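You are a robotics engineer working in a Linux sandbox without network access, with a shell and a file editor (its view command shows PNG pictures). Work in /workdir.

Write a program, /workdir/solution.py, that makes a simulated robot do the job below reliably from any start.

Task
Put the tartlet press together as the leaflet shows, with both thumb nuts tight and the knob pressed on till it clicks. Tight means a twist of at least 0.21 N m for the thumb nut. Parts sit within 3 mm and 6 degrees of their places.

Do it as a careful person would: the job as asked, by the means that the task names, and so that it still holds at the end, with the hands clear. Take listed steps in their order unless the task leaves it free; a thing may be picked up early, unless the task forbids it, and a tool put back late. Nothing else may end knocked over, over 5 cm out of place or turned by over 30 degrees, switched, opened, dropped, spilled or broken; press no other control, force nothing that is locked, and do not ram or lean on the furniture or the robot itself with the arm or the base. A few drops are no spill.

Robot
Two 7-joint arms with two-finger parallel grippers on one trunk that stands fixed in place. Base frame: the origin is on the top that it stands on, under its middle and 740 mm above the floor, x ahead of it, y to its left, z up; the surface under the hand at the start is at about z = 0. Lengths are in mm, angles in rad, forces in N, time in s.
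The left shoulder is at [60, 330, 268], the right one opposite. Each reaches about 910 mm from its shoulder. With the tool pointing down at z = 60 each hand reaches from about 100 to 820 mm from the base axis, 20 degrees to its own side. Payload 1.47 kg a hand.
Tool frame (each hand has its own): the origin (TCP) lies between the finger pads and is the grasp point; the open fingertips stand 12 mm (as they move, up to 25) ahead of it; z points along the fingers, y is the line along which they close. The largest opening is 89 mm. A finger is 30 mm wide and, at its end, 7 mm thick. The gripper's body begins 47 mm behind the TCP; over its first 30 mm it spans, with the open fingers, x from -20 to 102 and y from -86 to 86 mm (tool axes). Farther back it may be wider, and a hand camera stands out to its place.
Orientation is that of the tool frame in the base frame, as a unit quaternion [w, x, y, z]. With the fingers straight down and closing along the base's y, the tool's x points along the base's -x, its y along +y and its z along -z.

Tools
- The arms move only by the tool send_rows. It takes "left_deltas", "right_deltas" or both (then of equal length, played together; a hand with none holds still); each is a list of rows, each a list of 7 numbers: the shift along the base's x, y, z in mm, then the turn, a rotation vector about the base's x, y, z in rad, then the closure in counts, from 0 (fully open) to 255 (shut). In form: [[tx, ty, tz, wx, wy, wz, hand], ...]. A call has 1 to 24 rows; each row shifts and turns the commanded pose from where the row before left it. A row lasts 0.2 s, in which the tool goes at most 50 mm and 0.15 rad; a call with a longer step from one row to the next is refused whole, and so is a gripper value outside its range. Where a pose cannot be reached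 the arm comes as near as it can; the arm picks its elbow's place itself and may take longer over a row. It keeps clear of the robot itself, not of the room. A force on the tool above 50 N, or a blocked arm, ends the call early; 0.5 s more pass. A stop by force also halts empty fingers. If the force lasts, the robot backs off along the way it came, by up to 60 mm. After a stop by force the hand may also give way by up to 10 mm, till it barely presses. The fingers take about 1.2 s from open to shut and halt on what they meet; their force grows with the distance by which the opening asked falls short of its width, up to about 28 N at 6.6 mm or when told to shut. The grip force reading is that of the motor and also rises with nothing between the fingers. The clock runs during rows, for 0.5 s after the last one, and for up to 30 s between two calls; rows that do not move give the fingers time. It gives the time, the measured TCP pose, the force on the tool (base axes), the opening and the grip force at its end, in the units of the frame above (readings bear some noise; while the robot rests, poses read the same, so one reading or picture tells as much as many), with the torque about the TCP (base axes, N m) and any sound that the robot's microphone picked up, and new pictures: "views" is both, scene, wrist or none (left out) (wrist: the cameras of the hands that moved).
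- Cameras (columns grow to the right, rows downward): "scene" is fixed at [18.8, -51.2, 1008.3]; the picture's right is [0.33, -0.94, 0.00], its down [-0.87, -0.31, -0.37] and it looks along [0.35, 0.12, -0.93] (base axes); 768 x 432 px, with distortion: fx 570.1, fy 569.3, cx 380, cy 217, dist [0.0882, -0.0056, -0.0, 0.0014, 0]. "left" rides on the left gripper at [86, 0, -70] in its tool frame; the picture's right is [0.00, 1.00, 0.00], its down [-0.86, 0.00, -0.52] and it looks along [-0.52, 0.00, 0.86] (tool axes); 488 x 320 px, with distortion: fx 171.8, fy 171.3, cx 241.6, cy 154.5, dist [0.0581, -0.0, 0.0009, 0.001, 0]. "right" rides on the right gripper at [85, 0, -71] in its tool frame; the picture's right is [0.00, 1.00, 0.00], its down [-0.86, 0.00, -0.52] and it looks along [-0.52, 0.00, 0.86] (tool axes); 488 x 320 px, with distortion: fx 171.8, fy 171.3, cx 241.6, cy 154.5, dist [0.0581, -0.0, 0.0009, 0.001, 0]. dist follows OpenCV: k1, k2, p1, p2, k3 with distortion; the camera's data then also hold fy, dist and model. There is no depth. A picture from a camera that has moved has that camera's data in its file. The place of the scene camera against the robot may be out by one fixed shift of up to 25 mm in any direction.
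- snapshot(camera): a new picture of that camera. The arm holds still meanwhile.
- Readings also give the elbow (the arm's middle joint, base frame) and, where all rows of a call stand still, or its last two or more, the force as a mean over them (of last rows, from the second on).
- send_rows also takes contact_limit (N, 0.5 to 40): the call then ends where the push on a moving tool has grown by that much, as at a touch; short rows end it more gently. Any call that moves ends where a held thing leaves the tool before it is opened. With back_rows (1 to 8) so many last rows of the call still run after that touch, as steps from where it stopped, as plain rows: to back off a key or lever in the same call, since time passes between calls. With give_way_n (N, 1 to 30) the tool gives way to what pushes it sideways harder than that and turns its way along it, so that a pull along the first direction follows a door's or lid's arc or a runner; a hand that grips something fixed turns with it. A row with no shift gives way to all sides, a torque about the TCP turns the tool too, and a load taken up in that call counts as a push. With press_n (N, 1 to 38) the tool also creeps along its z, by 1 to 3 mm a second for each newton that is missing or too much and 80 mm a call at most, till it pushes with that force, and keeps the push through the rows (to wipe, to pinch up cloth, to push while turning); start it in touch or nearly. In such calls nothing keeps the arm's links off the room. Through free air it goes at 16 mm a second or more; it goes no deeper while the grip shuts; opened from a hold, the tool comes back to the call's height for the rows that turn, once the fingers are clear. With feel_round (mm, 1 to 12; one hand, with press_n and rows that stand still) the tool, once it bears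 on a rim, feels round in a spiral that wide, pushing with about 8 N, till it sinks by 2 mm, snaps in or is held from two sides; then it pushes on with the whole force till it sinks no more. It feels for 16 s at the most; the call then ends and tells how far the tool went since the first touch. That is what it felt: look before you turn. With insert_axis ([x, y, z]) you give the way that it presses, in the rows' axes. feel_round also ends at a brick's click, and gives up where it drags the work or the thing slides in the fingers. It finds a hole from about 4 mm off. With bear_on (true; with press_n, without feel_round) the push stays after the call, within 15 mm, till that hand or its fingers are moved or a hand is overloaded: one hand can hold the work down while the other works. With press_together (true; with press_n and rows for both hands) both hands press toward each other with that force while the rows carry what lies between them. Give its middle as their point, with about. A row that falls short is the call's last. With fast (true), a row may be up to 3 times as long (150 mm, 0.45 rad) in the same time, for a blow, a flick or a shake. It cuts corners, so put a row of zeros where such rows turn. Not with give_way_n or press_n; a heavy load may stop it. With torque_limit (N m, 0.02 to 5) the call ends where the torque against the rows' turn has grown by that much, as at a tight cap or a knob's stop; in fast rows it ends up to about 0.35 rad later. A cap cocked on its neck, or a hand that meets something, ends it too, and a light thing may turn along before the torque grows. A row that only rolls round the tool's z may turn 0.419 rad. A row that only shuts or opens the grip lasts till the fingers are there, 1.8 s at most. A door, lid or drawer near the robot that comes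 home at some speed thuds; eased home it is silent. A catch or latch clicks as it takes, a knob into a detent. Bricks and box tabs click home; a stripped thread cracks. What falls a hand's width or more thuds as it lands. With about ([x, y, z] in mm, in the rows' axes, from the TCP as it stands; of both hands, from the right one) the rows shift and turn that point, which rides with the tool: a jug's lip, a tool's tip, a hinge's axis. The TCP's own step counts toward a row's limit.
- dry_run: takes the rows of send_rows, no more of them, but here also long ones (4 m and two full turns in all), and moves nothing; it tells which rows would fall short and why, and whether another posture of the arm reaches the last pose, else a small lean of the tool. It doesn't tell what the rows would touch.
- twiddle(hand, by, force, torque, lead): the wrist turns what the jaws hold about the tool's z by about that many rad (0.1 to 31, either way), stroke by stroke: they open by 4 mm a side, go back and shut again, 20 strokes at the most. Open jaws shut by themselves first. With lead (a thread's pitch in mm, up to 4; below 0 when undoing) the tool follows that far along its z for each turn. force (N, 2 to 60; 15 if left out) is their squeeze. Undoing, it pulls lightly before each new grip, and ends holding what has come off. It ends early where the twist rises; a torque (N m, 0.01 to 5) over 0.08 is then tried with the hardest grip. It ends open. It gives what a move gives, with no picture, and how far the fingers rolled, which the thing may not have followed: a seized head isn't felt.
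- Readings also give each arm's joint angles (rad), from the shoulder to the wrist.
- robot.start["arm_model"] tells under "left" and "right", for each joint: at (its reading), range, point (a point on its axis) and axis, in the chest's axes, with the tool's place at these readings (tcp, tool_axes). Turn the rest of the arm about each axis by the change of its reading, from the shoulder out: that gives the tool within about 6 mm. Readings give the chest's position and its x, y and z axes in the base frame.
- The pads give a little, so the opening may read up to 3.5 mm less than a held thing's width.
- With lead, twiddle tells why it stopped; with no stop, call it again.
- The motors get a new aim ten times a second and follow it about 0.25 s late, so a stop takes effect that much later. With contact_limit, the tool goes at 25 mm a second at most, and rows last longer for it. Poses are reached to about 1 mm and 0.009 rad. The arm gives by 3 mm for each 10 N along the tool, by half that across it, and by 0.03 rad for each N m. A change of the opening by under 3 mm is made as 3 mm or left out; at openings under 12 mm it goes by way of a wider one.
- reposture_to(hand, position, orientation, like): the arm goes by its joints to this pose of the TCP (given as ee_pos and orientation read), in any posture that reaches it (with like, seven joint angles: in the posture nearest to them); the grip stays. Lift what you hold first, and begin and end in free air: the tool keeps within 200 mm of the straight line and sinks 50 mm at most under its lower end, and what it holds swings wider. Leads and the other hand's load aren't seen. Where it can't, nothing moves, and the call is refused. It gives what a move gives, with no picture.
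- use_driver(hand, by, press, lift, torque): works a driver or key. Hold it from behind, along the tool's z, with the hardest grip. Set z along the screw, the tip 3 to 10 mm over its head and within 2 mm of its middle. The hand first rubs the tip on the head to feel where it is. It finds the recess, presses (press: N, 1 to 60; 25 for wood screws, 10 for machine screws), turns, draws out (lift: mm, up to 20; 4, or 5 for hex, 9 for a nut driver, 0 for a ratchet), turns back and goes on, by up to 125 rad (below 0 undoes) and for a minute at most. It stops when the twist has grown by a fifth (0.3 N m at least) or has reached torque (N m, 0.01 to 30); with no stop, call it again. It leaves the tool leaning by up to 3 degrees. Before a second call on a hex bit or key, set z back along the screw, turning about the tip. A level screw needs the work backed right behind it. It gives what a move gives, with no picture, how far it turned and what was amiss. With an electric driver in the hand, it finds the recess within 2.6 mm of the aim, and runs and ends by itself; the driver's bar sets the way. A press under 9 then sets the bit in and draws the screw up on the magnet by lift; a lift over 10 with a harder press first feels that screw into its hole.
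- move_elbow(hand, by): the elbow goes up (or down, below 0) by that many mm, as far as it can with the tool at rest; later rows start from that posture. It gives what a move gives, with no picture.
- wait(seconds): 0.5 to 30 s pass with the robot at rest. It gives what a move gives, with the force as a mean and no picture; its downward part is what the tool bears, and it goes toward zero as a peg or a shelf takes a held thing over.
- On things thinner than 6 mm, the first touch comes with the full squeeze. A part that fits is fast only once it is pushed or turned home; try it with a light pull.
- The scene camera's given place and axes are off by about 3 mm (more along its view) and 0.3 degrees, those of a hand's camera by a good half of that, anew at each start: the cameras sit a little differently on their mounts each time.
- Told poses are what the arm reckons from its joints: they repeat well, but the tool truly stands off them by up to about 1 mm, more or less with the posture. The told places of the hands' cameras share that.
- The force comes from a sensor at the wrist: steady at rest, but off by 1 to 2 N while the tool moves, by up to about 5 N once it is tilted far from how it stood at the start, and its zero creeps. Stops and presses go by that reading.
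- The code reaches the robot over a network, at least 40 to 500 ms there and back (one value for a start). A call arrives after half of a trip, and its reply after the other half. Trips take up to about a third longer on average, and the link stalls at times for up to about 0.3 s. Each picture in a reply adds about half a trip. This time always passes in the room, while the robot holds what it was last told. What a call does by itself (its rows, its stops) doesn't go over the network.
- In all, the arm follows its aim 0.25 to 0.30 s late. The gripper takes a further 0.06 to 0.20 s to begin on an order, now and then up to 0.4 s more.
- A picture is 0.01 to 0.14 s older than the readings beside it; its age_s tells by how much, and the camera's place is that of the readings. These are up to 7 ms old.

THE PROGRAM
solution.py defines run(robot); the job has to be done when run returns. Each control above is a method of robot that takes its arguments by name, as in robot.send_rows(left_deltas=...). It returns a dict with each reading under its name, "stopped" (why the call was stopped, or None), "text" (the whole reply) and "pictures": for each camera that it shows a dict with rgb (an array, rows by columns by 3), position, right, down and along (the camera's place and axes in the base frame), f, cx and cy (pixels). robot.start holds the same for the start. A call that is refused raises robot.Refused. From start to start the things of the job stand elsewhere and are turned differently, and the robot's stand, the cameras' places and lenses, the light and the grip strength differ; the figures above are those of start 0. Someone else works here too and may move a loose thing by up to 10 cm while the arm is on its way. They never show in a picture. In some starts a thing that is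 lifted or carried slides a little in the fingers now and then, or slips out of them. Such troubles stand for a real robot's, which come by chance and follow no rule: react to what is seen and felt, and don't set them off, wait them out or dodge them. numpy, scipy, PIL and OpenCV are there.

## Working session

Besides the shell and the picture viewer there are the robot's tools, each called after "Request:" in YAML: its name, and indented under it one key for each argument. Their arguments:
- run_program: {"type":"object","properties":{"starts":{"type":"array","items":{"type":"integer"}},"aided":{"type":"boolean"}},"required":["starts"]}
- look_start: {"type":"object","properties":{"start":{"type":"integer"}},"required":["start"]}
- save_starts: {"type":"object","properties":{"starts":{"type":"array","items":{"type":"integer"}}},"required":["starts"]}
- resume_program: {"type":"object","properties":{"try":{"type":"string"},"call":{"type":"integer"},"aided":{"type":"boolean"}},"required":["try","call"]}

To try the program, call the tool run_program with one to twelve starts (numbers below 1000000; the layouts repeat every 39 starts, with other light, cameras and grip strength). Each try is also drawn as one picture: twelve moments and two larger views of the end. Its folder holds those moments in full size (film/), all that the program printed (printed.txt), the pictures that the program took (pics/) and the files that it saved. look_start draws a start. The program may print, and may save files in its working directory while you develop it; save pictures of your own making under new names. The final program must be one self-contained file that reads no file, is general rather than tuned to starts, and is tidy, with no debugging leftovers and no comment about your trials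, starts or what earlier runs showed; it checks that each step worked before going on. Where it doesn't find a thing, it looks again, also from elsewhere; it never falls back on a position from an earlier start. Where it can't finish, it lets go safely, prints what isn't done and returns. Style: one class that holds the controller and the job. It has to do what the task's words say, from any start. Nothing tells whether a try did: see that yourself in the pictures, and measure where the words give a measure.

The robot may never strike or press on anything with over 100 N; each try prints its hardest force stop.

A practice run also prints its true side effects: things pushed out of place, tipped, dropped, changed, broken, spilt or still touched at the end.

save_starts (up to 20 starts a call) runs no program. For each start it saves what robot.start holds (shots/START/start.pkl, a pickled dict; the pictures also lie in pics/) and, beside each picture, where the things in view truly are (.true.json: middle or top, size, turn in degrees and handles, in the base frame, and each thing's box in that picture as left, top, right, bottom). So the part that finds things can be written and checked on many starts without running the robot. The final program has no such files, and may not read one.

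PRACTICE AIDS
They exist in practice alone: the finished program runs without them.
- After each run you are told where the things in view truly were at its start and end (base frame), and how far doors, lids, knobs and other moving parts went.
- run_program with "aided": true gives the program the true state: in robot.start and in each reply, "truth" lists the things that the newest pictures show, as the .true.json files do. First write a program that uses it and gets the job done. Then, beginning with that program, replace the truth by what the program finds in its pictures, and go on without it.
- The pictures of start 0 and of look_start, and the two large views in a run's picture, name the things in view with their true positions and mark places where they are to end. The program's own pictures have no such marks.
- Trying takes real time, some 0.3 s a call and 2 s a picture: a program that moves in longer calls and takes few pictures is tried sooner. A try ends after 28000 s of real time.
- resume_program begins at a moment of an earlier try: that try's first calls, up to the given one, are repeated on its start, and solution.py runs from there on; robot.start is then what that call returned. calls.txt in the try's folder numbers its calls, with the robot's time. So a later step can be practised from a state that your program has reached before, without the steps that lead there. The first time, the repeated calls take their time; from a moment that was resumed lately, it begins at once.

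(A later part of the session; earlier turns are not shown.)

```bash
cd /workdir && cat dev/job.py
```

```text
# The job

SLEEVES = ('sleeve 1', 'sleeve 2')
STEPS = ('die', 'tin', 'punch', *SLEEVES, 'bridge', 'nut 1', 'nut 2', 'bush', 'ring', 'knob')
SOUGHT = ('base', *(name for name in STEPS if name not in SLEEVES), *SLEEVES)  # what is found first can't be taken for a sleeve
FITS = {  # width at the grip, height of the fingertips on the part, of its foot where it first meets the press and when home
    kind: SimpleNamespace(width=width, tip=tip, entry=entry, home=home) for kind, (width, tip, entry, home) in dict(
        die=(58, 9, 28, 21), tin=(54, 14.5, 46, 33), punch=(10, 72, 56, 35), sleeve=(19.4, 52, 134, 21),
        bridge=(34, 2.5, 153, 101), nut=(28.4, 2.5, 134, 117), bush=(30, 13.5, 153, 105), ring=(24, 2.5, 153, 128.5),
        knob=(42, 14, 153, 139)).items()}
PARKED = np.array([0, -0.3, 0, 0.6, 0, 0.9, 0])
LEANS = (-0.62, 1.1)  # how far a hand can lean near the table
CAMERA = np.array([85.0, 0.0, -70.0])  # about where a hand's camera sits, in the tool frame
MIDDLE = np.array([320.0, 0.0, 0.0])  # of the room that both hands work in
OPEN = 88.8
RACK_TOP = 12.0
NUT_TWIST = 0.3
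SURE = 0.35


def kind_of(name):
    return name.split()[0]


def tool_for(held, p, R):
    """The tool pose that brings a held part to the pose (p, R)."""
    axes = R @ held.R.T
    return p - axes @ held.p, axes


def above(floor, p, R, width):
    """Tool positions, raised where the fingertips would touch the floor."""
    lowest = p[:, 2] + R[:, 2, 2] * fingertip(width) - 15 * np.abs(R[:, 2, 0])
    return p + np.maximum(floor + 2.5 - lowest, 0)[:, None] * UP


def grasp_poses(part, yaw, lean):
    """Tool poses that have a part's axis between the pads."""
    fit, R = FITS[part.kind], pointing_down(yaw, lean)
    pad = np.c_[-np.clip(20 * lean, -8, 8), 0 * lean, np.full(len(lean), fingertip(fit.width) - 4)]
    return above(floor_of(part), part.p + part.R[:, 2] * (fit.tip + 4) - apply(R, pad), R, fit.width), R


def gripped(part, p, R):
    """A part in the frame of the tool at (p, R), once the pads have squared it up."""
    axis = R.T @ part.R[:, 2]
    return thing_at(part.kind, R.T @ (part.p - p) * (1, 0, 1), rot_y(np.arctan2(axis[0], axis[2])))


def plain_hold(kind):
    """A part in the frame of a tool that has taken it straight from above."""
    part = thing_at(kind, (0, 0, 0))
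    (p,), (R,) = grasp_poses(part, np.zeros(1), np.zeros(1))
    return gripped(part, p, R)


def lean_for(held):
    """The lean of the hand at which a held part is upright."""
    return wrap(np.pi - np.arctan2(held.R[0, 2], held.R[2, 2]))


def opening_for(kind):
    return max(FITS[kind].width + 18, 36)


def has_moved(thing, before, by):
    return norm(thing.p - before.p) > by or norm(thing.R - before.R) > by / 60


class PressBuilder:
    """Finds the parts, plans the arms' moves round them and fits one part after the other."""

    def __init__(self, robot):
        self.robot, self.readings = robot, robot.start
        self.random = np.random.default_rng(0)
        self.hand, self.step, self.troubles = 'left', STEPS[0], 0
        self.way = UP  # out of the hand's last approach, for each mm of height
        self.closure = {hand: 0 for hand in SIDE}
        self.mounts = {hand: [] for hand in SIDE}  # measures of where each camera sits on its hand
        self.woods = {hand: [] for hand in SIDE}  # measures of the table's hue in each camera
        self.things = {}  # what stands on the table, by name
        self.lost = {}  # where each thing that has to be searched for was last
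        self.fitted = []  # the names of the parts on the press
        self.fast = set()  # the nuts that are tight and the knob once it has clicked
        self.held = None  # the part in the fingers, in the tool frame
        self.sheet = None  # the front of the leaflet
        self.votes = np.zeros(TABLE.shape[:2])  # of all views, on where there is wood
        self.bare = self.votes > 0  # the largest patch of it
        self.overviews = []  # the views in which the things were first sought
        self.unseen = []  # a solid that stands for all that hasn't been found yet
        arms = [arm_balls(hand, self.reading('joint angles', hand), hand_balls(OPEN)) for hand in SIDE]
        self.room_at_start = np.vstack([np.c_[centres, radii] for centres, radii, _ in arms] + [(*p, 190) for p in SHOULDER.values()])
        self.dead_ends = set()  # a part's name with a hand that found no way to its place
        self.clicked = self.slid = False

    # Moving

    def reading(self, name, hand=None):
        return np.array(self.readings[f'{hand or self.hand}_{name}'], float)

    def pose(self, hand=None):
        w, x, y, z = self.reading('orientation', hand)
        return self.reading('ee_pos', hand), Rotation.from_quat([x, y, z, w]).as_matrix()

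    def command(self, control, **arguments):
        """Calls a control of the robot and tells whether it ended at a limit that was asked for."""
        self.readings = control(**arguments)
        stopped = self.readings['stopped'] or ''
        self.clicked |= 'snap' in str(self.readings.get('heard'))
        if self.held and ('left the tool' in stopped or self.reading('gripper_width') < FITS[self.held.kind].width - 3.5):
            self.held = None
            self.lost[self.step] = self.pose()[0]
            raise RuntimeError('the part slipped out of the fingers')
        if stopped and 'asked' not in stopped and 'feel_round' not in arguments:
            raise RuntimeError(stopped)
        return bool(stopped)

    def rows(self, count, shift=(0, 0, 0), turn=(0, 0, 0), **options):
        """Sends `count` like rows; tells whether a limit ended them."""
        row = [*map(float, shift), *map(float, turn), self.closure[self.hand]]
        for done in range(0, count, 24):
            if self.command(self.robot.send_rows, **{f'{self.hand}_deltas': [row] * min(24, count - done)}, **options):
                return True
        return False

    def move(self, p, R=None, step=40.0, **options):
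        """Takes the tool straight to a pose; tells whether a limit ended the move."""
        here, axes = self.pose()
        turn = np.zeros(3) if R is None else Rotation.from_matrix(R @ axes.T).as_rotvec()
        count = int(max(1, np.ceil(norm(p - here) / step), np.ceil(norm(turn) / 0.12)))
        return self.rows(count, (p - here) / count, turn / count, **options)

    def settle(self, p, R):
        """Takes the tool to a pose and corrects what it falls short by."""
        for _ in range(3):
            self.move(p, R, step=25)
            here, axes = self.pose()
            if norm(here - p) < 0.45 and norm(axes - R) < 0.009:
                break
        if norm(here - p) > 2.5:
            raise RuntimeError('the arm fell short of its aim')

    def lower_to(self, p, R=None):
        if self.move(p, R, step=5, contact_limit=4):
            raise RuntimeError('the fingers met something on their way down')

    def rise(self, height):
        """Lifts the TCP to a height by the way that it came down, gently at first."""
        distance = height - self.pose()[0][2]
        if distance > 1:
            steps = np.diff(np.minimum([0, 4, 12, *range(30, int(distance) + 36, 35)], distance))
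            rows = [[*map(float, step * self.way), 0, 0, 0, self.closure[self.hand]] for step in steps if step > 0]
            self.command(self.robot.send_rows, **{f'{self.hand}_deltas': rows})

    def get_clear(self):
        """Lifts the hand off its work, as far as there is room."""
        (p, R), opening = self.pose(), self.reading('gripper_width')
        heights = np.arange(0, 131, 10)
        room = clearances(np.tile(p, (14, 1)), R[None], opening, TRUNK, np.outer(heights, self.way))
        self.rise(min(p[2] + heights[room >= min(room[0], 5)].max(), 240))

    def grip(self, opening):
        self.closure[self.hand] = int(np.clip(round((OPEN - opening) / 0.35), 0, 255))
        self.rows(1)

    def let_go(self):
        opening, self.held = FITS[self.held.kind].width + 11, None
        self.grip(opening)

    # The room as it is known

    def on_press(self, name, height=None, base=None):
        """A part as it sits on the press, or with its foot at another height."""
        base, kind = base or self.things['base'], kind_of(name)
        x = {'1': POST_X, '2': -POST_X}.get(name[-1], 0)
        return thing_at(kind, base.p + base.R @ (x, 0, FITS[kind].home if height is None else height), base.R)

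    def whole(self, thing):
        """A thing with all that is fitted to it."""
        return joined(thing, [self.on_press(name, base=thing) for name in self.fitted]) if thing.kind == 'base' else thing

    def in_hand(self):
        """The held part in the base frame."""
        p, R = self.pose()
        return thing_at(self.held.kind, p + R @ self.held.p, R @ self.held.R)

    def scenery(self, *without):
        """The solids of all that stands on the table, but for the things named."""
        things = [thing for name, thing in self.things.items() if name not in without]
        things += [self.on_press(name) for name in self.fitted if name not in without and 'base' not in without]
        return [s for thing in things for s in solids_of(thing)] + ([leaflet_behind(self.sheet)] if self.sheet else [])

    def tool_balls(self, hand):
        balls = hand_balls(self.reading('gripper_width', hand))
        return np.vstack([balls, balls_of(self.held)]) if self.held and hand == self.hand else balls

    def arm_solids(self, hand, q):
        centres, radii, _ = arm_balls(hand, q, self.tool_balls(hand))
        return [solid(c, (r, r, r), rounded=3, pad=BODY_MARGIN) for c, r in zip(centres, radii) if r > 12]

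    def obstacles(self, hand, without=None, other_parked=False):
        """All that an arm has to keep clear of, but for the part named."""
        other, solids = OTHER[hand], TRUNK + self.fence() + self.unseen + self.scenery(without)
        if other_parked:
            return solids + [pillar(*SHOULDER[other][:2], 60, 220, 900, BODY_MARGIN)]
        return solids + self.arm_solids(other, self.reading('joint angles', other))

    def fence(self):
        """Solids that hold whatever stands round the table, and the wall.

        That is behind the leaflet, beyond the table's wood and clear of the arms as they started."""
        table = np.vstack([TABLE[self.bare], *SHOULDER.values()])
        sides = rot_z(np.radians(cv2.minAreaRect(np.float32(table[:, :2]))[2]) + YAWS[::6])
        walls = rot_z(heading(self.sheet.R[:, 1]) + np.linspace(-0.44, 0.44, 7) if self.sheet else YAWS)

        def edge(axes):
            return np.percentile(table @ axes[:, 0], 99)

        return ([slab_beyond(edge(axes) + 140, axes, 300, below=True) for axes in sides]
                + [slab_beyond(max(edge(axes), (self.room_at_start @ (*axes[:, 0], 1)).max() - 10), axes, 1600) for axes in walls])

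    def free_spots(self, radius):
        """Bare places on the table, those in easy reach of both arms first."""
        spots = TABLE[::4, ::4][ndimage.distance_transform_edt(self.bare)[::4, ::4] * CELL > 0.6 * radius]
        spots = spots[gaps(self.obstacles(self.hand, other_parked=True), spots + 20 * UP, radius) > 0]
        return spots[np.argsort(norm(spots - MIDDLE, axis=1) + self.random.uniform(0, 40 + 40 * self.troubles, len(spots)))]

    # Getting the arms about

    def route(self, hand, goal, **limits):
        return route(hand, self.reading('joint angles', hand), goal, self.tool_balls(hand), self.obstacles(hand), self.random, **limits)

    def travel(self, hand, goal):
        """Takes an arm to a posture by a clear way; tells whether there was one."""
        for piece in (1.1, 0.6, 0.3):
            q = self.reading('joint angles', hand)
            path = self.route(hand, goal, tries=250, headroom=120) or self.route(hand, goal)
            if path is None:
                return False
            stops = [stop for a, b in zip([q] + path, path)
                     for stop in np.linspace(a, b, int((np.abs(b - a) * (1, 1, 1, 1, 1, 1, 0.35)).max() / piece) + 2)[1:]]
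            try:
                if all(self.reposture(hand, stop) for stop in stops):
                    return True
            except self.robot.Refused:
                continue
        return False

    def reposture(self, hand, q):
        p, R = link_frames(hand, q)[7]
        self.command(self.robot.reposture_to, hand=hand, position=p.tolist(), like=q.tolist(),
                     orientation=np.roll(Rotation.from_matrix(R).as_quat(), 1).tolist())
        return np.abs(self.reading('joint angles', hand) - q).max() < 0.35

    def park(self, hand, plans=()):
        """Stands an arm upright, out of the way of the other arm's best plan; tells whether it could."""
        q, solids = self.reading('joint angles', hand), self.obstacles(hand)
        goals = np.tile(PARKED, (29, 1))
        goals[:, 0], goals[:, 6] = np.linspace(-2.8, 2.8, 29), np.clip(q[6], -2.5, 2.5)
        goals = np.vstack([goals, q]) if self.pose(hand)[0][2] > 950 else goals
        if plans:
            plan = min(plans, key=lambda plan: plan.cost)
            solids += [s for posture in (plan.q, plan.top) for s in self.arm_solids(plan.hand, posture)]
        gap = arm_clearance(hand, goals, self.tool_balls(hand), solids)
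        cost = np.abs(goals - q).max(1) + np.abs(goals[:, 0] - q[0]) - np.minimum(gap, 50) / 6
        return any((goal == q).all() or self.travel(hand, goal) for goal in goals[np.argsort(cost)[:4]])

    def go_to_start_of(self, plans):
        """Goes to the upper end of the best of a hand's approaches that can be got to; gives that approach, or None."""
        if not plans or not self.park(OTHER[plans[0].hand], plans):
            return None
        self.hand = hand = plans[0].hand
        self.way = UP
        tops, q = np.array([plan.top for plan in plans]), self.reading('joint angles')
        gap = arm_clearance(hand, tops, self.tool_balls(hand), self.obstacles(hand))
        cost = np.array([plan.cost for plan in plans]) + norm((tops - q) * JOINT_SWEEP, axis=1) / 700 + 10 * (gap < 0)
        side = rot_z(self.random.uniform(0, 2 * np.pi))[:, 0]  # after a trouble, the hand comes from another side
        cost += min(self.troubles, 3) / 2 * np.array([plan.R[:, 0] @ side for plan in plans])
        roundabout, failures = np.zeros(len(plans), bool), 0
        while failures < 5:
            best = (cost + 2.5 * roundabout).argmin()
            alike = np.abs(tops - tops[best]).max(1)
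            if not roundabout[best] and not self.route(hand, tops[best], tries=0):
                roundabout |= alike < 0.4
            elif self.travel(hand, tops[best]) and self.can_descend(plans[best]):
                self.way = plans[best].way
                return plans[best]
            else:
                cost[alike < 0.6] += 20
                failures += 1
        return None

    def can_descend(self, plan):
        rows = [[*map(float, -plan.rise / 4 * plan.way), 0, 0, 0, self.closure[self.hand]]] * 4
< truncated lines 297-490 >
... = grasp_poses(part, *(a.ravel() for a in np.meshgrid(yaws, leans)))
        solids = self.obstacles(hand, name, other_parked=True)
        for aside in (0, 20, -20, 36, -36) if part.kind == 'bridge' else (0,):
            plans = approaches(hand, p + aside * part.R[:, 0], R, opening_for(part.kind), solids, least, 190, slant)
            if plans:
                break
        for plan in plans:
            lean = lean_for(gripped(part, plan.p, plan.R))
            plan.cost += 15 * abs(lean - np.clip(lean, *LEANS)) + 2 * abs(plan.R[2, 0])
        return plans

    def fit_plans(self, hand, name, held):
        """Approaches for bringing a part home on the press."""
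        fit, home = FITS[held.kind], self.on_press(name)
        turns = home.R @ rot_z(np.array([0, np.pi])) if held.kind == 'bridge' else rot_z(YAWS)
        solids = self.obstacles(hand, name, other_parked=True)
        least = max(fit.entry + 18, 150) - fit.home
        plans = approaches(hand, *tool_for(held, home.p, turns), fit.width + 11, solids, least, least + 40)
        if held.kind == 'nut' and plans:
            spans = free_turn(hand, np.array([plan.q for plan in plans]), home.p, fit.width + 11, solids, -1)
            for plan, span in zip(plans, spans):
                plan.cost += 8 / (span + 0.4)
            plans = [plan for plan, span in zip(plans, spans) if span > 0.7]
        return plans

    def ways_to_fit(self, name):
        """The approaches of each hand that can fit a part; a hand that has found no way before is the last choice."""
        fits = {hand: self.fit_plans(hand, name, plain_hold(kind_of(name))) for hand in SIDE}
        fits = {hand: plans for hand, plans in fits.items() if plans}
        if not fits:
            raise RuntimeError('no hand reaches its place on the press')
        return {hand: plans for hand, plans in fits.items() if (name, hand) not in self.dead_ends} or fits

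    def ways_to_take(self, name):
        """Sets of grasps for a part, the best first: those from which a hand can go on to fit it, then any."""
        part, direct = self.things[name], []
        for hand, fits in self.ways_to_fit(name).items() if is_upright(part) else ():
            direct.append(self.grasp_plans(hand, name, part))
            for plan in direct[-1]:
                plan.cost += min(norm((plan.top - fit.top) * JOINT_SWEEP) / 700 + fit.cost for fit in fits)
        yield from self.by_cost(direct)
        some, all_leans = (-0.58, -0.3, 0, 0.3, 0.6, 0.95), np.linspace(-0.7, 1.1, 13)
        for leans, least, slant in ((some, 70, 0), (all_leans, 70, 1), (all_leans, 25, 0)):
            yield from self.by_cost(self.grasp_plans(hand, name, part, leans, least, slant) for hand in SIDE)

    # Handling the parts

    def take(self, name):
        """Takes a part off the table, looking at it again on the way down."""
        planned, fit = self.things[name], FITS[kind_of(name)]
        plan = next(filter(None, map(self.go_to_start_of, self.ways_to_take(name))), None)
        if not plan:
            self.lost[name] = planned.p
            raise RuntimeError('no hand reaches the part')
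        self.grip(opening_for(planned.kind))

        def grasp(height=0):
            part = self.things[name]
            turn = part.R @ planned.R.T
            return part.p + turn @ (plan.p + height * plan.way - planned.p), turn @ plan.R

        view = self.look()
        self.take_stock(view, but=name)
        self.check(name, view, planned)
        if clearances(*(a[None] for a in grasp()), opening_for(planned.kind), self.scenery(name), plan.rise * plan.way) < -1.5:
            raise RuntimeError('something is in the way of the hand')
        for _ in range(4):
            before = self.things[name]
            self.settle(*grasp(min(45, plan.rise)))
            self.check(name, self.look(), planned)
            if not has_moved(self.things[name], before, 3):
                break
        self.settle(*grasp(min(45, plan.rise)))
        self.lower_to(*grasp())
        self.check(name, self.look(), planned)
        self.settle(*grasp())
        self.grip(fit.width - 4.5 if planned.kind == 'tin' else 0)
        if not -3.5 < self.reading('gripper_width') - fit.width < 2.5:
            self.grip(opening_for(planned.kind))
            self.lost[name] = planned.p
            raise RuntimeError('the fingers did not close on the part')
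        self.held = gripped(self.things.pop(name), *self.pose())
        self.rise(plan.p[2] + plan.rise)

    def set_down(self, name):
        """Sets the held part down, as upright as can be, on a free spot from where a hand can take it to the press."""
        self.look()
        kind, lean = self.held.kind, lean_for(self.held)
        leans = np.unique(np.clip(lean, *np.outer(LEANS, (1, 1.15, 1.3, 1.45))))
        axes, solids = pointing_down(*(a.ravel() for a in np.meshgrid(YAWS, leans))), self.obstacles(self.hand, other_parked=True)
        hands = [hand for hand in SIDE if self.fit_plans(hand, name, plain_hold(kind)) and (name, hand) not in self.dead_ends]

        def poses(spot, R):
            feet = np.array([resting(thing_at(kind, spot, tilt), 0).p for tilt in R @ self.held.R])
            return above(0, feet - R @ self.held.p, R, FITS[kind].width)

        for spot in self.free_spots(110 if kind == 'bridge' else 70)[:40]:
            plans = approaches(self.hand, poses(spot, axes), axes, FITS[kind].width + 11, solids, 70, 150)
            for plan in plans:
                plan.cost += 15 * abs(np.arctan2(plan.R[2, 0], -plan.R[2, 2]) - lean)
            if plans and (not hands or any(self.grasp_plans(hand, name, thing_at(kind, spot)) for hand in hands)):
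                plan = self.go_to_start_of(plans)
                if plan:
                    break
        else:
            raise RuntimeError('there is no free spot for the part')
        self.look()
        p, = poses(spot, plan.R[None])
        self.move(p + 16 * UP, plan.R)
        self.move(p - 10 * UP, step=2, contact_limit=3)
        part = self.in_hand()
        self.things[name] = thing_at(kind, part.p * (1, 1, 0), rot_z(heading(part.R[:, 0])))
        if not is_upright(part) or abs(lean) > 0.7:
            self.lost[name] = part.p
            self.troubles += 1
        self.let_go()
        self.rise(plan.p[2] + plan.rise)

    def fit(self, name):
        """Brings the held part to its place on the press and lets it go; sets it down if it can't be fitted as it is held."""
        fit, planned = FITS[self.held.kind], self.things['base']
        if abs(lean_for(self.held)) > 0.2:
            return self.set_down(name)
        plan = self.go_to_start_of(self.fit_plans(self.hand, name, self.held))
        if not plan:
            self.dead_ends.add((name, self.hand))
            return self.set_down(name)
        axes = planned.R.T @ plan.R @ self.held.R

        def pose_at(height):
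            return tool_for(self.held, self.on_press(name, height).p, self.things['base'].R @ axes)

        self.check('base', self.look(), planned)
        self.move(*pose_at(fit.entry + 9))
        self.check('base', self.look(), planned)
        self.settle(*pose_at(fit.entry + 5))
        self.insert(fit)
        if name == 'die':
            self.make_room()
        self.fitted.append(name)
        if self.held.kind != 'nut':
            self.let_go()
        self.fasten(name)
        self.rise(plan.p[2] + plan.rise)

    def insert(self, fit):
        """Lowers the held part till it bears where it should, feeling round for the way in where it stops short."""
        kind, down = self.held.kind, dict(press_n=6, insert_axis=[0, 0, -1])
        end = POST_TOP - 2 if kind == 'nut' else fit.home
        # Where the part has slid up in the fingers, they bear first and it drops the rest of the way.
        drop = 0 if kind in ('nut', 'knob') else max(plain_hold(kind).p[2] - self.held.p[2], 0)
        self.move(self.pose()[0] - (self.in_hand().p[2] - max(min(fit.entry, POST_TOP) - 9, end - 6)) * UP, step=2.5, contact_limit=4)

        def short():
            return self.in_hand().p[2] - drop - end

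        for _ in range(8):
            before = short()
            if before < (5 if kind == 'knob' else 3.2):
                return
            self.rows(int(min(before + drop, 70) / 3) + 3, give_way_n=2, **down)
            if short() > before - 1:
                self.rows(2, feel_round=5, **down)
                if short() > before - 1:
                    break
        if short() > 9:  # less than that, with no way further in, is a part that has slid out in the fingers
            raise RuntimeError('the part does not go in')

    def make_room(self):
        """Slides the press a little, by the die in its seat, if a post is too near a column for a hand to work there."""
        base, start = self.things['base'], self.pose()[0]
        away = min(((self.on_press(post).p - shoulder) * (1, 1, 0) for post in SLEEVES for shoulder in SHOULDER.values()), key=norm)
        if norm(away) > 155 or self.slid:
            return
        others = np.vstack([balls_of(thing) for thing in self.things.values() if thing is not base])
        for shift in 46 * rot_z(np.array([0, 0.25, -0.25, 0.5, -0.5, 0.75, -0.75])) @ away / norm(away):
            if gaps(solids_of(thing_at('base', base.p + shift, base.R)), others[:, :3], others[:, 3]).min() > 4:
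                self.slid = True
                for _ in range(2):
                    self.move(start + shift, step=3)
                base.p += (self.pose()[0] - start) * (1, 1, 0)
                return

    def fasten(self, name):
        if name == 'knob':
            self.press_knob()
        elif kind_of(name) == 'nut':
            self.screw_down(name)

    def fasten_again(self, name):
        """Goes back to a nut or to the knob, which is on the press but not yet fast."""
        planned = self.things['base']
        plan = next(filter(None, map(self.go_to_start_of, self.by_cost(self.ways_to_fit(name).values()))), None)
        if not plan:
            raise RuntimeError('no hand finds a way to the press')
        self.grip(FITS[kind_of(name)].width + 11)
        self.check('base', self.look(), planned)
        p = plan.p + self.on_press(name).p - self.on_press(name, base=planned).p
        self.settle(p + 32 * UP, plan.R)
        if name != 'knob':
            self.lower_to(p + 3 * UP)
            self.grip(0)
            if self.reading('gripper_width') < FITS['nut'].width - 4:
                self.fitted.remove(name)
                self.lost[name] = p
                raise RuntimeError('the nut is not on its post')
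        self.fasten(name)
        self.rise(plan.p[2] + plan.rise)

    def screw_down(self, name):
        """Turns the nut that is in the fingers, stroke by stroke, till it stands a firm twist; ends with them open."""
        home, solids, opening = self.on_press(name).p, self.obstacles(self.hand, name), FITS['nut'].width + 10
        low = home + UP * (plain_hold('nut').p[2] + 3)
        self.held, turned = None, 0

        def swing(way, **options):
            angle = max(free_turn(self.hand, self.reading('joint angles')[None], home, opening, solids, way)[0], 0.1)
            count = int(np.ceil(angle / (0.4 if norm(self.pose()[1][:2, 2]) < 0.02 else 0.145) - 1e-6))
            return angle, self.rows(count, turn=way * UP * angle / count, **options)

        try:
            while turned < 75:
                if self.rows(5, turn=-UP * 0.02, torque_limit=NUT_TWIST):
                    return self.fast.add(name)
                angle, tight = swing(-1, torque_limit=NUT_TWIST, press_n=4, insert_axis=[0, 0, -1])
                if tight and self.rows(5, turn=-UP * 0.02, torque_limit=NUT_TWIST):
                    return self.fast.add(name)
                turned += max(angle, 0.9)
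                self.grip(opening)
                swing(1)
                self.move(low, pointing_down(heading(self.pose()[1][:, 1]) + np.pi / 2), step=8)
                self.grip(0)
            raise RuntimeError('the nut does not get tight')
        finally:
            self.grip(opening)

    def press_knob(self):
        """Pushes on the knob with the shut fingers, harder and harder till it clicks."""
        top = self.on_press('knob', FITS['knob'].home + 35 + fingertip(0)).p
        self.rise(top[2] + 18)
        self.grip(0)
        self.move(top + UP * 12)
        self.move(top - UP * 4, step=2, contact_limit=4)
        for force in (12, 18, 24, 30, 36):
            self.rows(4, press_n=force)
            if self.clicked:
                return self.fast.add('knob')
        raise RuntimeError('the knob does not click')

    # The steps

    def advance(self, name):
        """Does the next thing toward fitting a part; tells whether it is seen to be done."""
        if self.unseen:
            self.survey()
        elif self.lost:
            self.search('base' if 'base' in self.lost else name)
        elif self.held:
            self.fit(name)
        elif name not in self.fitted:
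            self.take(name)
        elif kind_of(name) in ('nut', 'knob') and name not in self.fast:
            self.fasten_again(name)
        else:
            view = self.look()
            self.check('base', view, self.things['base'])
            if self.is_home(name, view):
                return True
            self.fitted.remove(name)
            self.lost[name] = self.on_press(name).p
        return False

    def do_step(self, name):
        self.step, self.troubles, clear = name, 0, True
        for _ in range(40):
            try:
                if not clear:
                    clear = True
                    self.get_clear()
                if self.advance(name):
                    return
            except (RuntimeError, self.robot.Refused) as trouble:
                print(f'{name}: {trouble}')
                self.troubles, clear = self.troubles + 1, False
                if self.troubles > 12:
                    break
        raise RuntimeError(f'the {name} could not be fitted')

    def withdraw(self):
        """Sets down what is still held and takes the hand away."""
        for _ in range(3):
            try:
                self.get_clear()
                if self.held:
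                    self.set_down(self.step)
                self.park(self.hand)
                return
            except (RuntimeError, self.robot.Refused) as trouble:
                print(f'Withdrawing: {trouble}')
        if self.held:
            self.move(self.pose()[0] * (1, 1, 0), step=5, contact_limit=4)
            self.let_go()
            self.get_clear()

    def run(self):
        done = 0
        try:
            self.look_from_start()
            for name in STEPS:
                self.do_step(name)
                done += 1
        except (RuntimeError, self.robot.Refused) as trouble:
            print(f'Stopped: {trouble}. Not done: {", ".join(STEPS[done:])}.')
        self.withdraw()
```

```bash
cd /workdir && sed -n 295,492p dev/job.py
```

```text
    def can_descend(self, plan):
        rows = [[*map(float, -plan.rise / 4 * plan.way), 0, 0, 0, self.closure[self.hand]]] * 4
        return not plan.rise or 'fall short' not in self.robot.dry_run(**{f'{self.hand}_deltas': rows})['text']

    def by_cost(self, choices):
        """The hands' sets of approaches that aren't empty, the best first; a change of hands costs a little."""
        return sorted(filter(None, choices), key=lambda plans: min(plan.cost for plan in plans) + 1.2 * (plans[0].hand != self.hand))

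    # Looking

    def look(self, hand=None, picture=None):
        """The view from a hand's camera. Its open fingers, which are in the picture, tell where it sits on the hand."""
        hand = hand or self.hand
        p, R = self.pose(hand)
        view = view_of(picture or self.robot.snapshot(camera=hand)['pictures'][hand], p + R @ CAMERA, self.woods[hand])
        self.woods[hand].append(view.wood)
        if self.reading('gripper_width', hand) > OPEN - 0.5:
            fingers = align([view], thing_at('fingers', p, R), np.c_[R.T * 8, np.zeros((3, 3))])[0]
            self.mounts[hand].append(CAMERA + R.T @ (p - fingers.p))
        view.eye = p + R @ np.median(self.mounts[hand] or [CAMERA], 0)
        arms = [arm_balls(arm, self.reading('joint angles', arm), hand_balls(self.reading('gripper_width', arm))) for arm in SIDE]
        view.robot = TRUNK + [solid(c, (r, r, r), rounded=3) for centres, radii, _ in arms for c, r in zip(centres, radii)
                              if norm(c - view.eye) > r + 22]
        if self.held:
            self.follow_held(view)
            view.robot += solids_of(self.in_hand())
        self.votes += wood_votes(view)
        patches = ndimage.label(self.votes > 0)[0]
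        self.bare = patches == 1 + np.bincount(patches.ravel(), minlength=2)[1:].argmax()
        return view

    def follow_held(self, view):
        """Notes how the part in the fingers has slid or tipped."""
        (p, R), part, view.blockers = self.pose(), self.in_hand(), view.robot
        tip = 0.1 * R[:, 1]
        motions = [(*R[:, 0] * 3, 0, 0, 0), (*R[:, 2] * 11, 0, 0, 0), (*np.cross(tip, part.p - p - 18 * R[:, 2]), *tip)]
        seen, strength = align([view], part, motions, 0.06)
        if strength > 0.45 and has_moved(seen, part, 2.2):
            self.held = gripped(seen, p, R)

    def look_round(self, place, height, spread, count):
        """Views from look-outs over the table, on a spiral round a place, with the camera turned toward it."""
        first = self.random.uniform(0, 2 * np.pi)
        for k in range(count):
            away = first + 2.4 * k
            p = np.r_[place[:2], height] + rot_z(away)[:, 0] * spread * np.sqrt(k + 0.5)
            R = pointing_down(away + np.pi + np.linspace(-1.2, 1.2, 7), 0.4)
            if (norm(TABLE[self.bare][:, :2] - p[:2], axis=1).min(initial=np.inf) > 110
                    or hidden(TRUNK, p + R[3] @ CAMERA, place * (1, 1, 0) + 8 * (CORNERS + UP)).any()):
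                continue
            choices = (approaches(hand, np.tile(p, (7, 1)), R, OPEN, self.obstacles(hand, other_parked=True), 0, 0)
                       for hand in ([self.hand] if self.held else SIDE))
            choices = self.by_cost([plan for plan in plans if plan.cost < 1] for plans in choices)
            if choices and self.go_to_start_of(choices[0]):
                if not self.held:
                    self.grip(OPEN)
                yield self.look()

    def look_everywhere(self, place, height, count):
        """Views that are each aimed at a patch of the table which those before haven't shown well, the nearest first."""
        need = np.ones(TABLE.shape[:2])
        for _ in range(count):
            solids = TRUNK + self.scenery()
            wanted = need * (ndimage.distance_transform_edt(~self.bare) * CELL < 60) * (gaps(solids, TABLE + 10 * UP, 10) > 0)
            worth = np.sqrt(np.abs(wanted * ndimage.uniform_filter(wanted, 3))) / (150 + norm(TABLE - place * (1, 1, 0), axis=-1))
            aim = TABLE.reshape(-1, 3)[worth.argmax()]
            need[norm(TABLE - aim, axis=-1) < 40] *= 0.5
            view = next(self.look_round(aim, height, 130, 8), None)
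            if view:
                need[shown_well(view, view.robot + self.scenery())] *= 0.15
                yield view

    def finds(self, view, name, rests):
        """All that looks like a thing at one of its rests (floor, tilt) in a view."""
        kind, view.blockers = kind_of(name), view.robot + self.scenery(name)
        low, high = LIGHTNESS.get(kind, (-9, 9))
        found = (placed([view], self.whole(thing), 14) for thing in guesses(view, kind, rests, covered(view, view.robot + self.scenery(name, 'rack'))))
        return [find for find in found if find.shown > 0.75 and find.sureness > SURE + 0.05
                and (low < find.light < high or (find.thing.kind == 'tin' and find.thing.R[2, 2] < 0))]

    def note(self, name, thing, view):
        """Keeps a thing's pose; the press keeps its ends."""
        flipped = name == 'base' and name in self.things and thing.R[:, 0] @ self.things[name].R[:, 0] < 0
        self.things[name] = thing_at(thing.kind, thing.p, thing.R @ HALF_TURN if flipped else thing.R)
        self.things[name].seen_from = norm(thing.p - view.eye)

    def locate(self, name, view, least_shown):
        """Looks for a thing where it was and then for one standing elsewhere; gives False if it is gone from the view."""
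        known, view.blockers = self.things.get(name), view.robot + self.scenery(name)
        if known:
            distance = norm(known.p - view.eye)
            if distance > 650 or edges_in(view, self.whole(known))[3] < least_shown:
                return True
            find = placed([view], self.whole(known), 10)
            if find.match > SURE:
                if distance < max(known.seen_from, 350):
                    self.note(name, find.thing, view)
                return True
            if not is_upright(known):
                return False
        finds = self.finds(view, name, [(known.p[2] if known else RACK_TOP * (name in SLEEVES), 0)])
        if finds:
            self.note(name, max(finds, key=lambda find: find.sureness).thing, view)
        return bool(finds)

    def take_stock(self, view, but=None):
        """Corrects the places of the loose things that a view shows, and looks in it for those not yet found."""
        for name in SOUGHT:
            if name != but and name not in self.fitted:
                self.locate(name, view, 0.75)
        pair = [self.things[name] for name in SLEEVES if name in self.things and abs(self.things[name].p[2] - RACK_TOP) < 1]
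        if len(pair) == 2:
            way = pair[0].p - pair[1].p
            if abs(norm(way) - 80) < 10:
                self.things['rack'] = thing_at('rack', pair[1].p * (1, 1, 0) + way / 2, rot_z(heading(way)))
            elif 'rack' not in self.things:
                for name in SLEEVES:
                    del self.things[name]

    def take_in(self, *views):
        """Looks for the leaflet and the parts in new views; tells whether all are found by now."""
        self.overviews = self.overviews[-11:] + list(views)
        self.sheet = find_sheet(self.overviews) or self.sheet
        self.unseen = [solid((0, 0, 0), (2000, 2000, 140 if self.sheet else 280), below=True)]
        for view in views:
            self.take_stock(view)
        return self.sheet and all(name in self.things for name in (*SOUGHT, 'rack'))

    def look_from_start(self):
        views = [self.look(hand, self.robot.start['pictures'][hand]) for hand in SIDE]
        for hand in SIDE:
            self.hand = hand
            self.rise(340)
            views.append(self.look())
        self.take_in(*views)

    def survey(self):
        """Looks about, with the hands kept high, till the leaflet and all the parts are found."""
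        for hand in SIDE:
            if self.park(hand):
                self.look(hand)
        centre = self.things['base'].p if 'base' in self.things else MIDDLE
        for view in chain(self.look_round(centre, 360, 140, 3), self.look_everywhere(centre, 340, 30)):
            if self.take_in(view) and len(self.overviews) > 5:
                break
        missing = [name for name in SOUGHT if name not in self.things]
        if missing:
            raise RuntimeError(f'not found: {", ".join(missing)}')
        self.unseen = []

    def search(self, name):
        """Finds a thing that is lost, and makes out from two more sides how it lies."""
        place = self.lost[name]
        over_press = name != 'base' and norm((place - self.on_press(name).p)[:2]) < 50
        rests = [(floor, tilt) for tilt in RESTS[kind_of(name)] for floor in {0, RACK_TOP * (name in SLEEVES)}]
        for view in chain(self.look_round(place, 300, 120, 1), self.look_everywhere(place, 300, 30)):
            if over_press and self.is_home(name, view):
                del self.lost[name]
                return self.fitted.append(name)
            finds = self.finds(view, name, rests)
            if finds:
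                break
        else:
            raise RuntimeError(f'the {name} was not found')
        views = [view]
        self.note(name, max(finds, key=lambda find: find.sureness).thing, view)
        for view in self.look_round(self.things[name].p, 300 if self.held else 190, 85, 10):
            more = self.finds(view, name, rests)
            views, finds = views + [view] * bool(more), finds + more
            if len(views) == 3:
                break
        best = max((placed(views[-2:], find.thing, 14) for find in finds), key=lambda find: find.evidence)
        if best.sureness < SURE:
            raise RuntimeError(f'the {name} could not be made out')
        self.note(name, best.thing, views[-1])
        del self.lost[name]

    def is_home(self, name, view):
        view.blockers = view.robot + self.scenery(name)
        find = placed([view], self.on_press(name), 3)
        return find.shown > 0.6 and find.sureness > (0.55 if name == 'punch' else 0.3)  # the empty tin is a little like its head

    def check(self, name, view, planned):
        """Makes sure that a thing is still about where it was planned for."""
        if not self.locate(name, view, 0.1):
            self.lost[name] = planned.p
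            raise RuntimeError(f'the {name} is not where it was')
        if has_moved(self.things[name], planned, 12):
            raise RuntimeError(f'the {name} has moved')

    # Choosing grasps

    def grasp_plans(self, hand, name, part, leans=(0,), least=70, slant=0):
        """Approaches for taking a part; one that has fallen over is best taken so that the hand can stand it up."""
        yaws = YAWS if is_spun(part) else heading(part.R[:, 0 if part.kind == 'bridge' else 2]) + np.array([0, np.pi])
        p, R = grasp_poses(part, *(a.ravel() for a in np.meshgrid(yaws, leans)))
        solids = self.obstacles(hand, name, other_parked=True)
        for aside in (0, 20, -20, 36, -36) if part.kind == 'bridge' else (0,):
```

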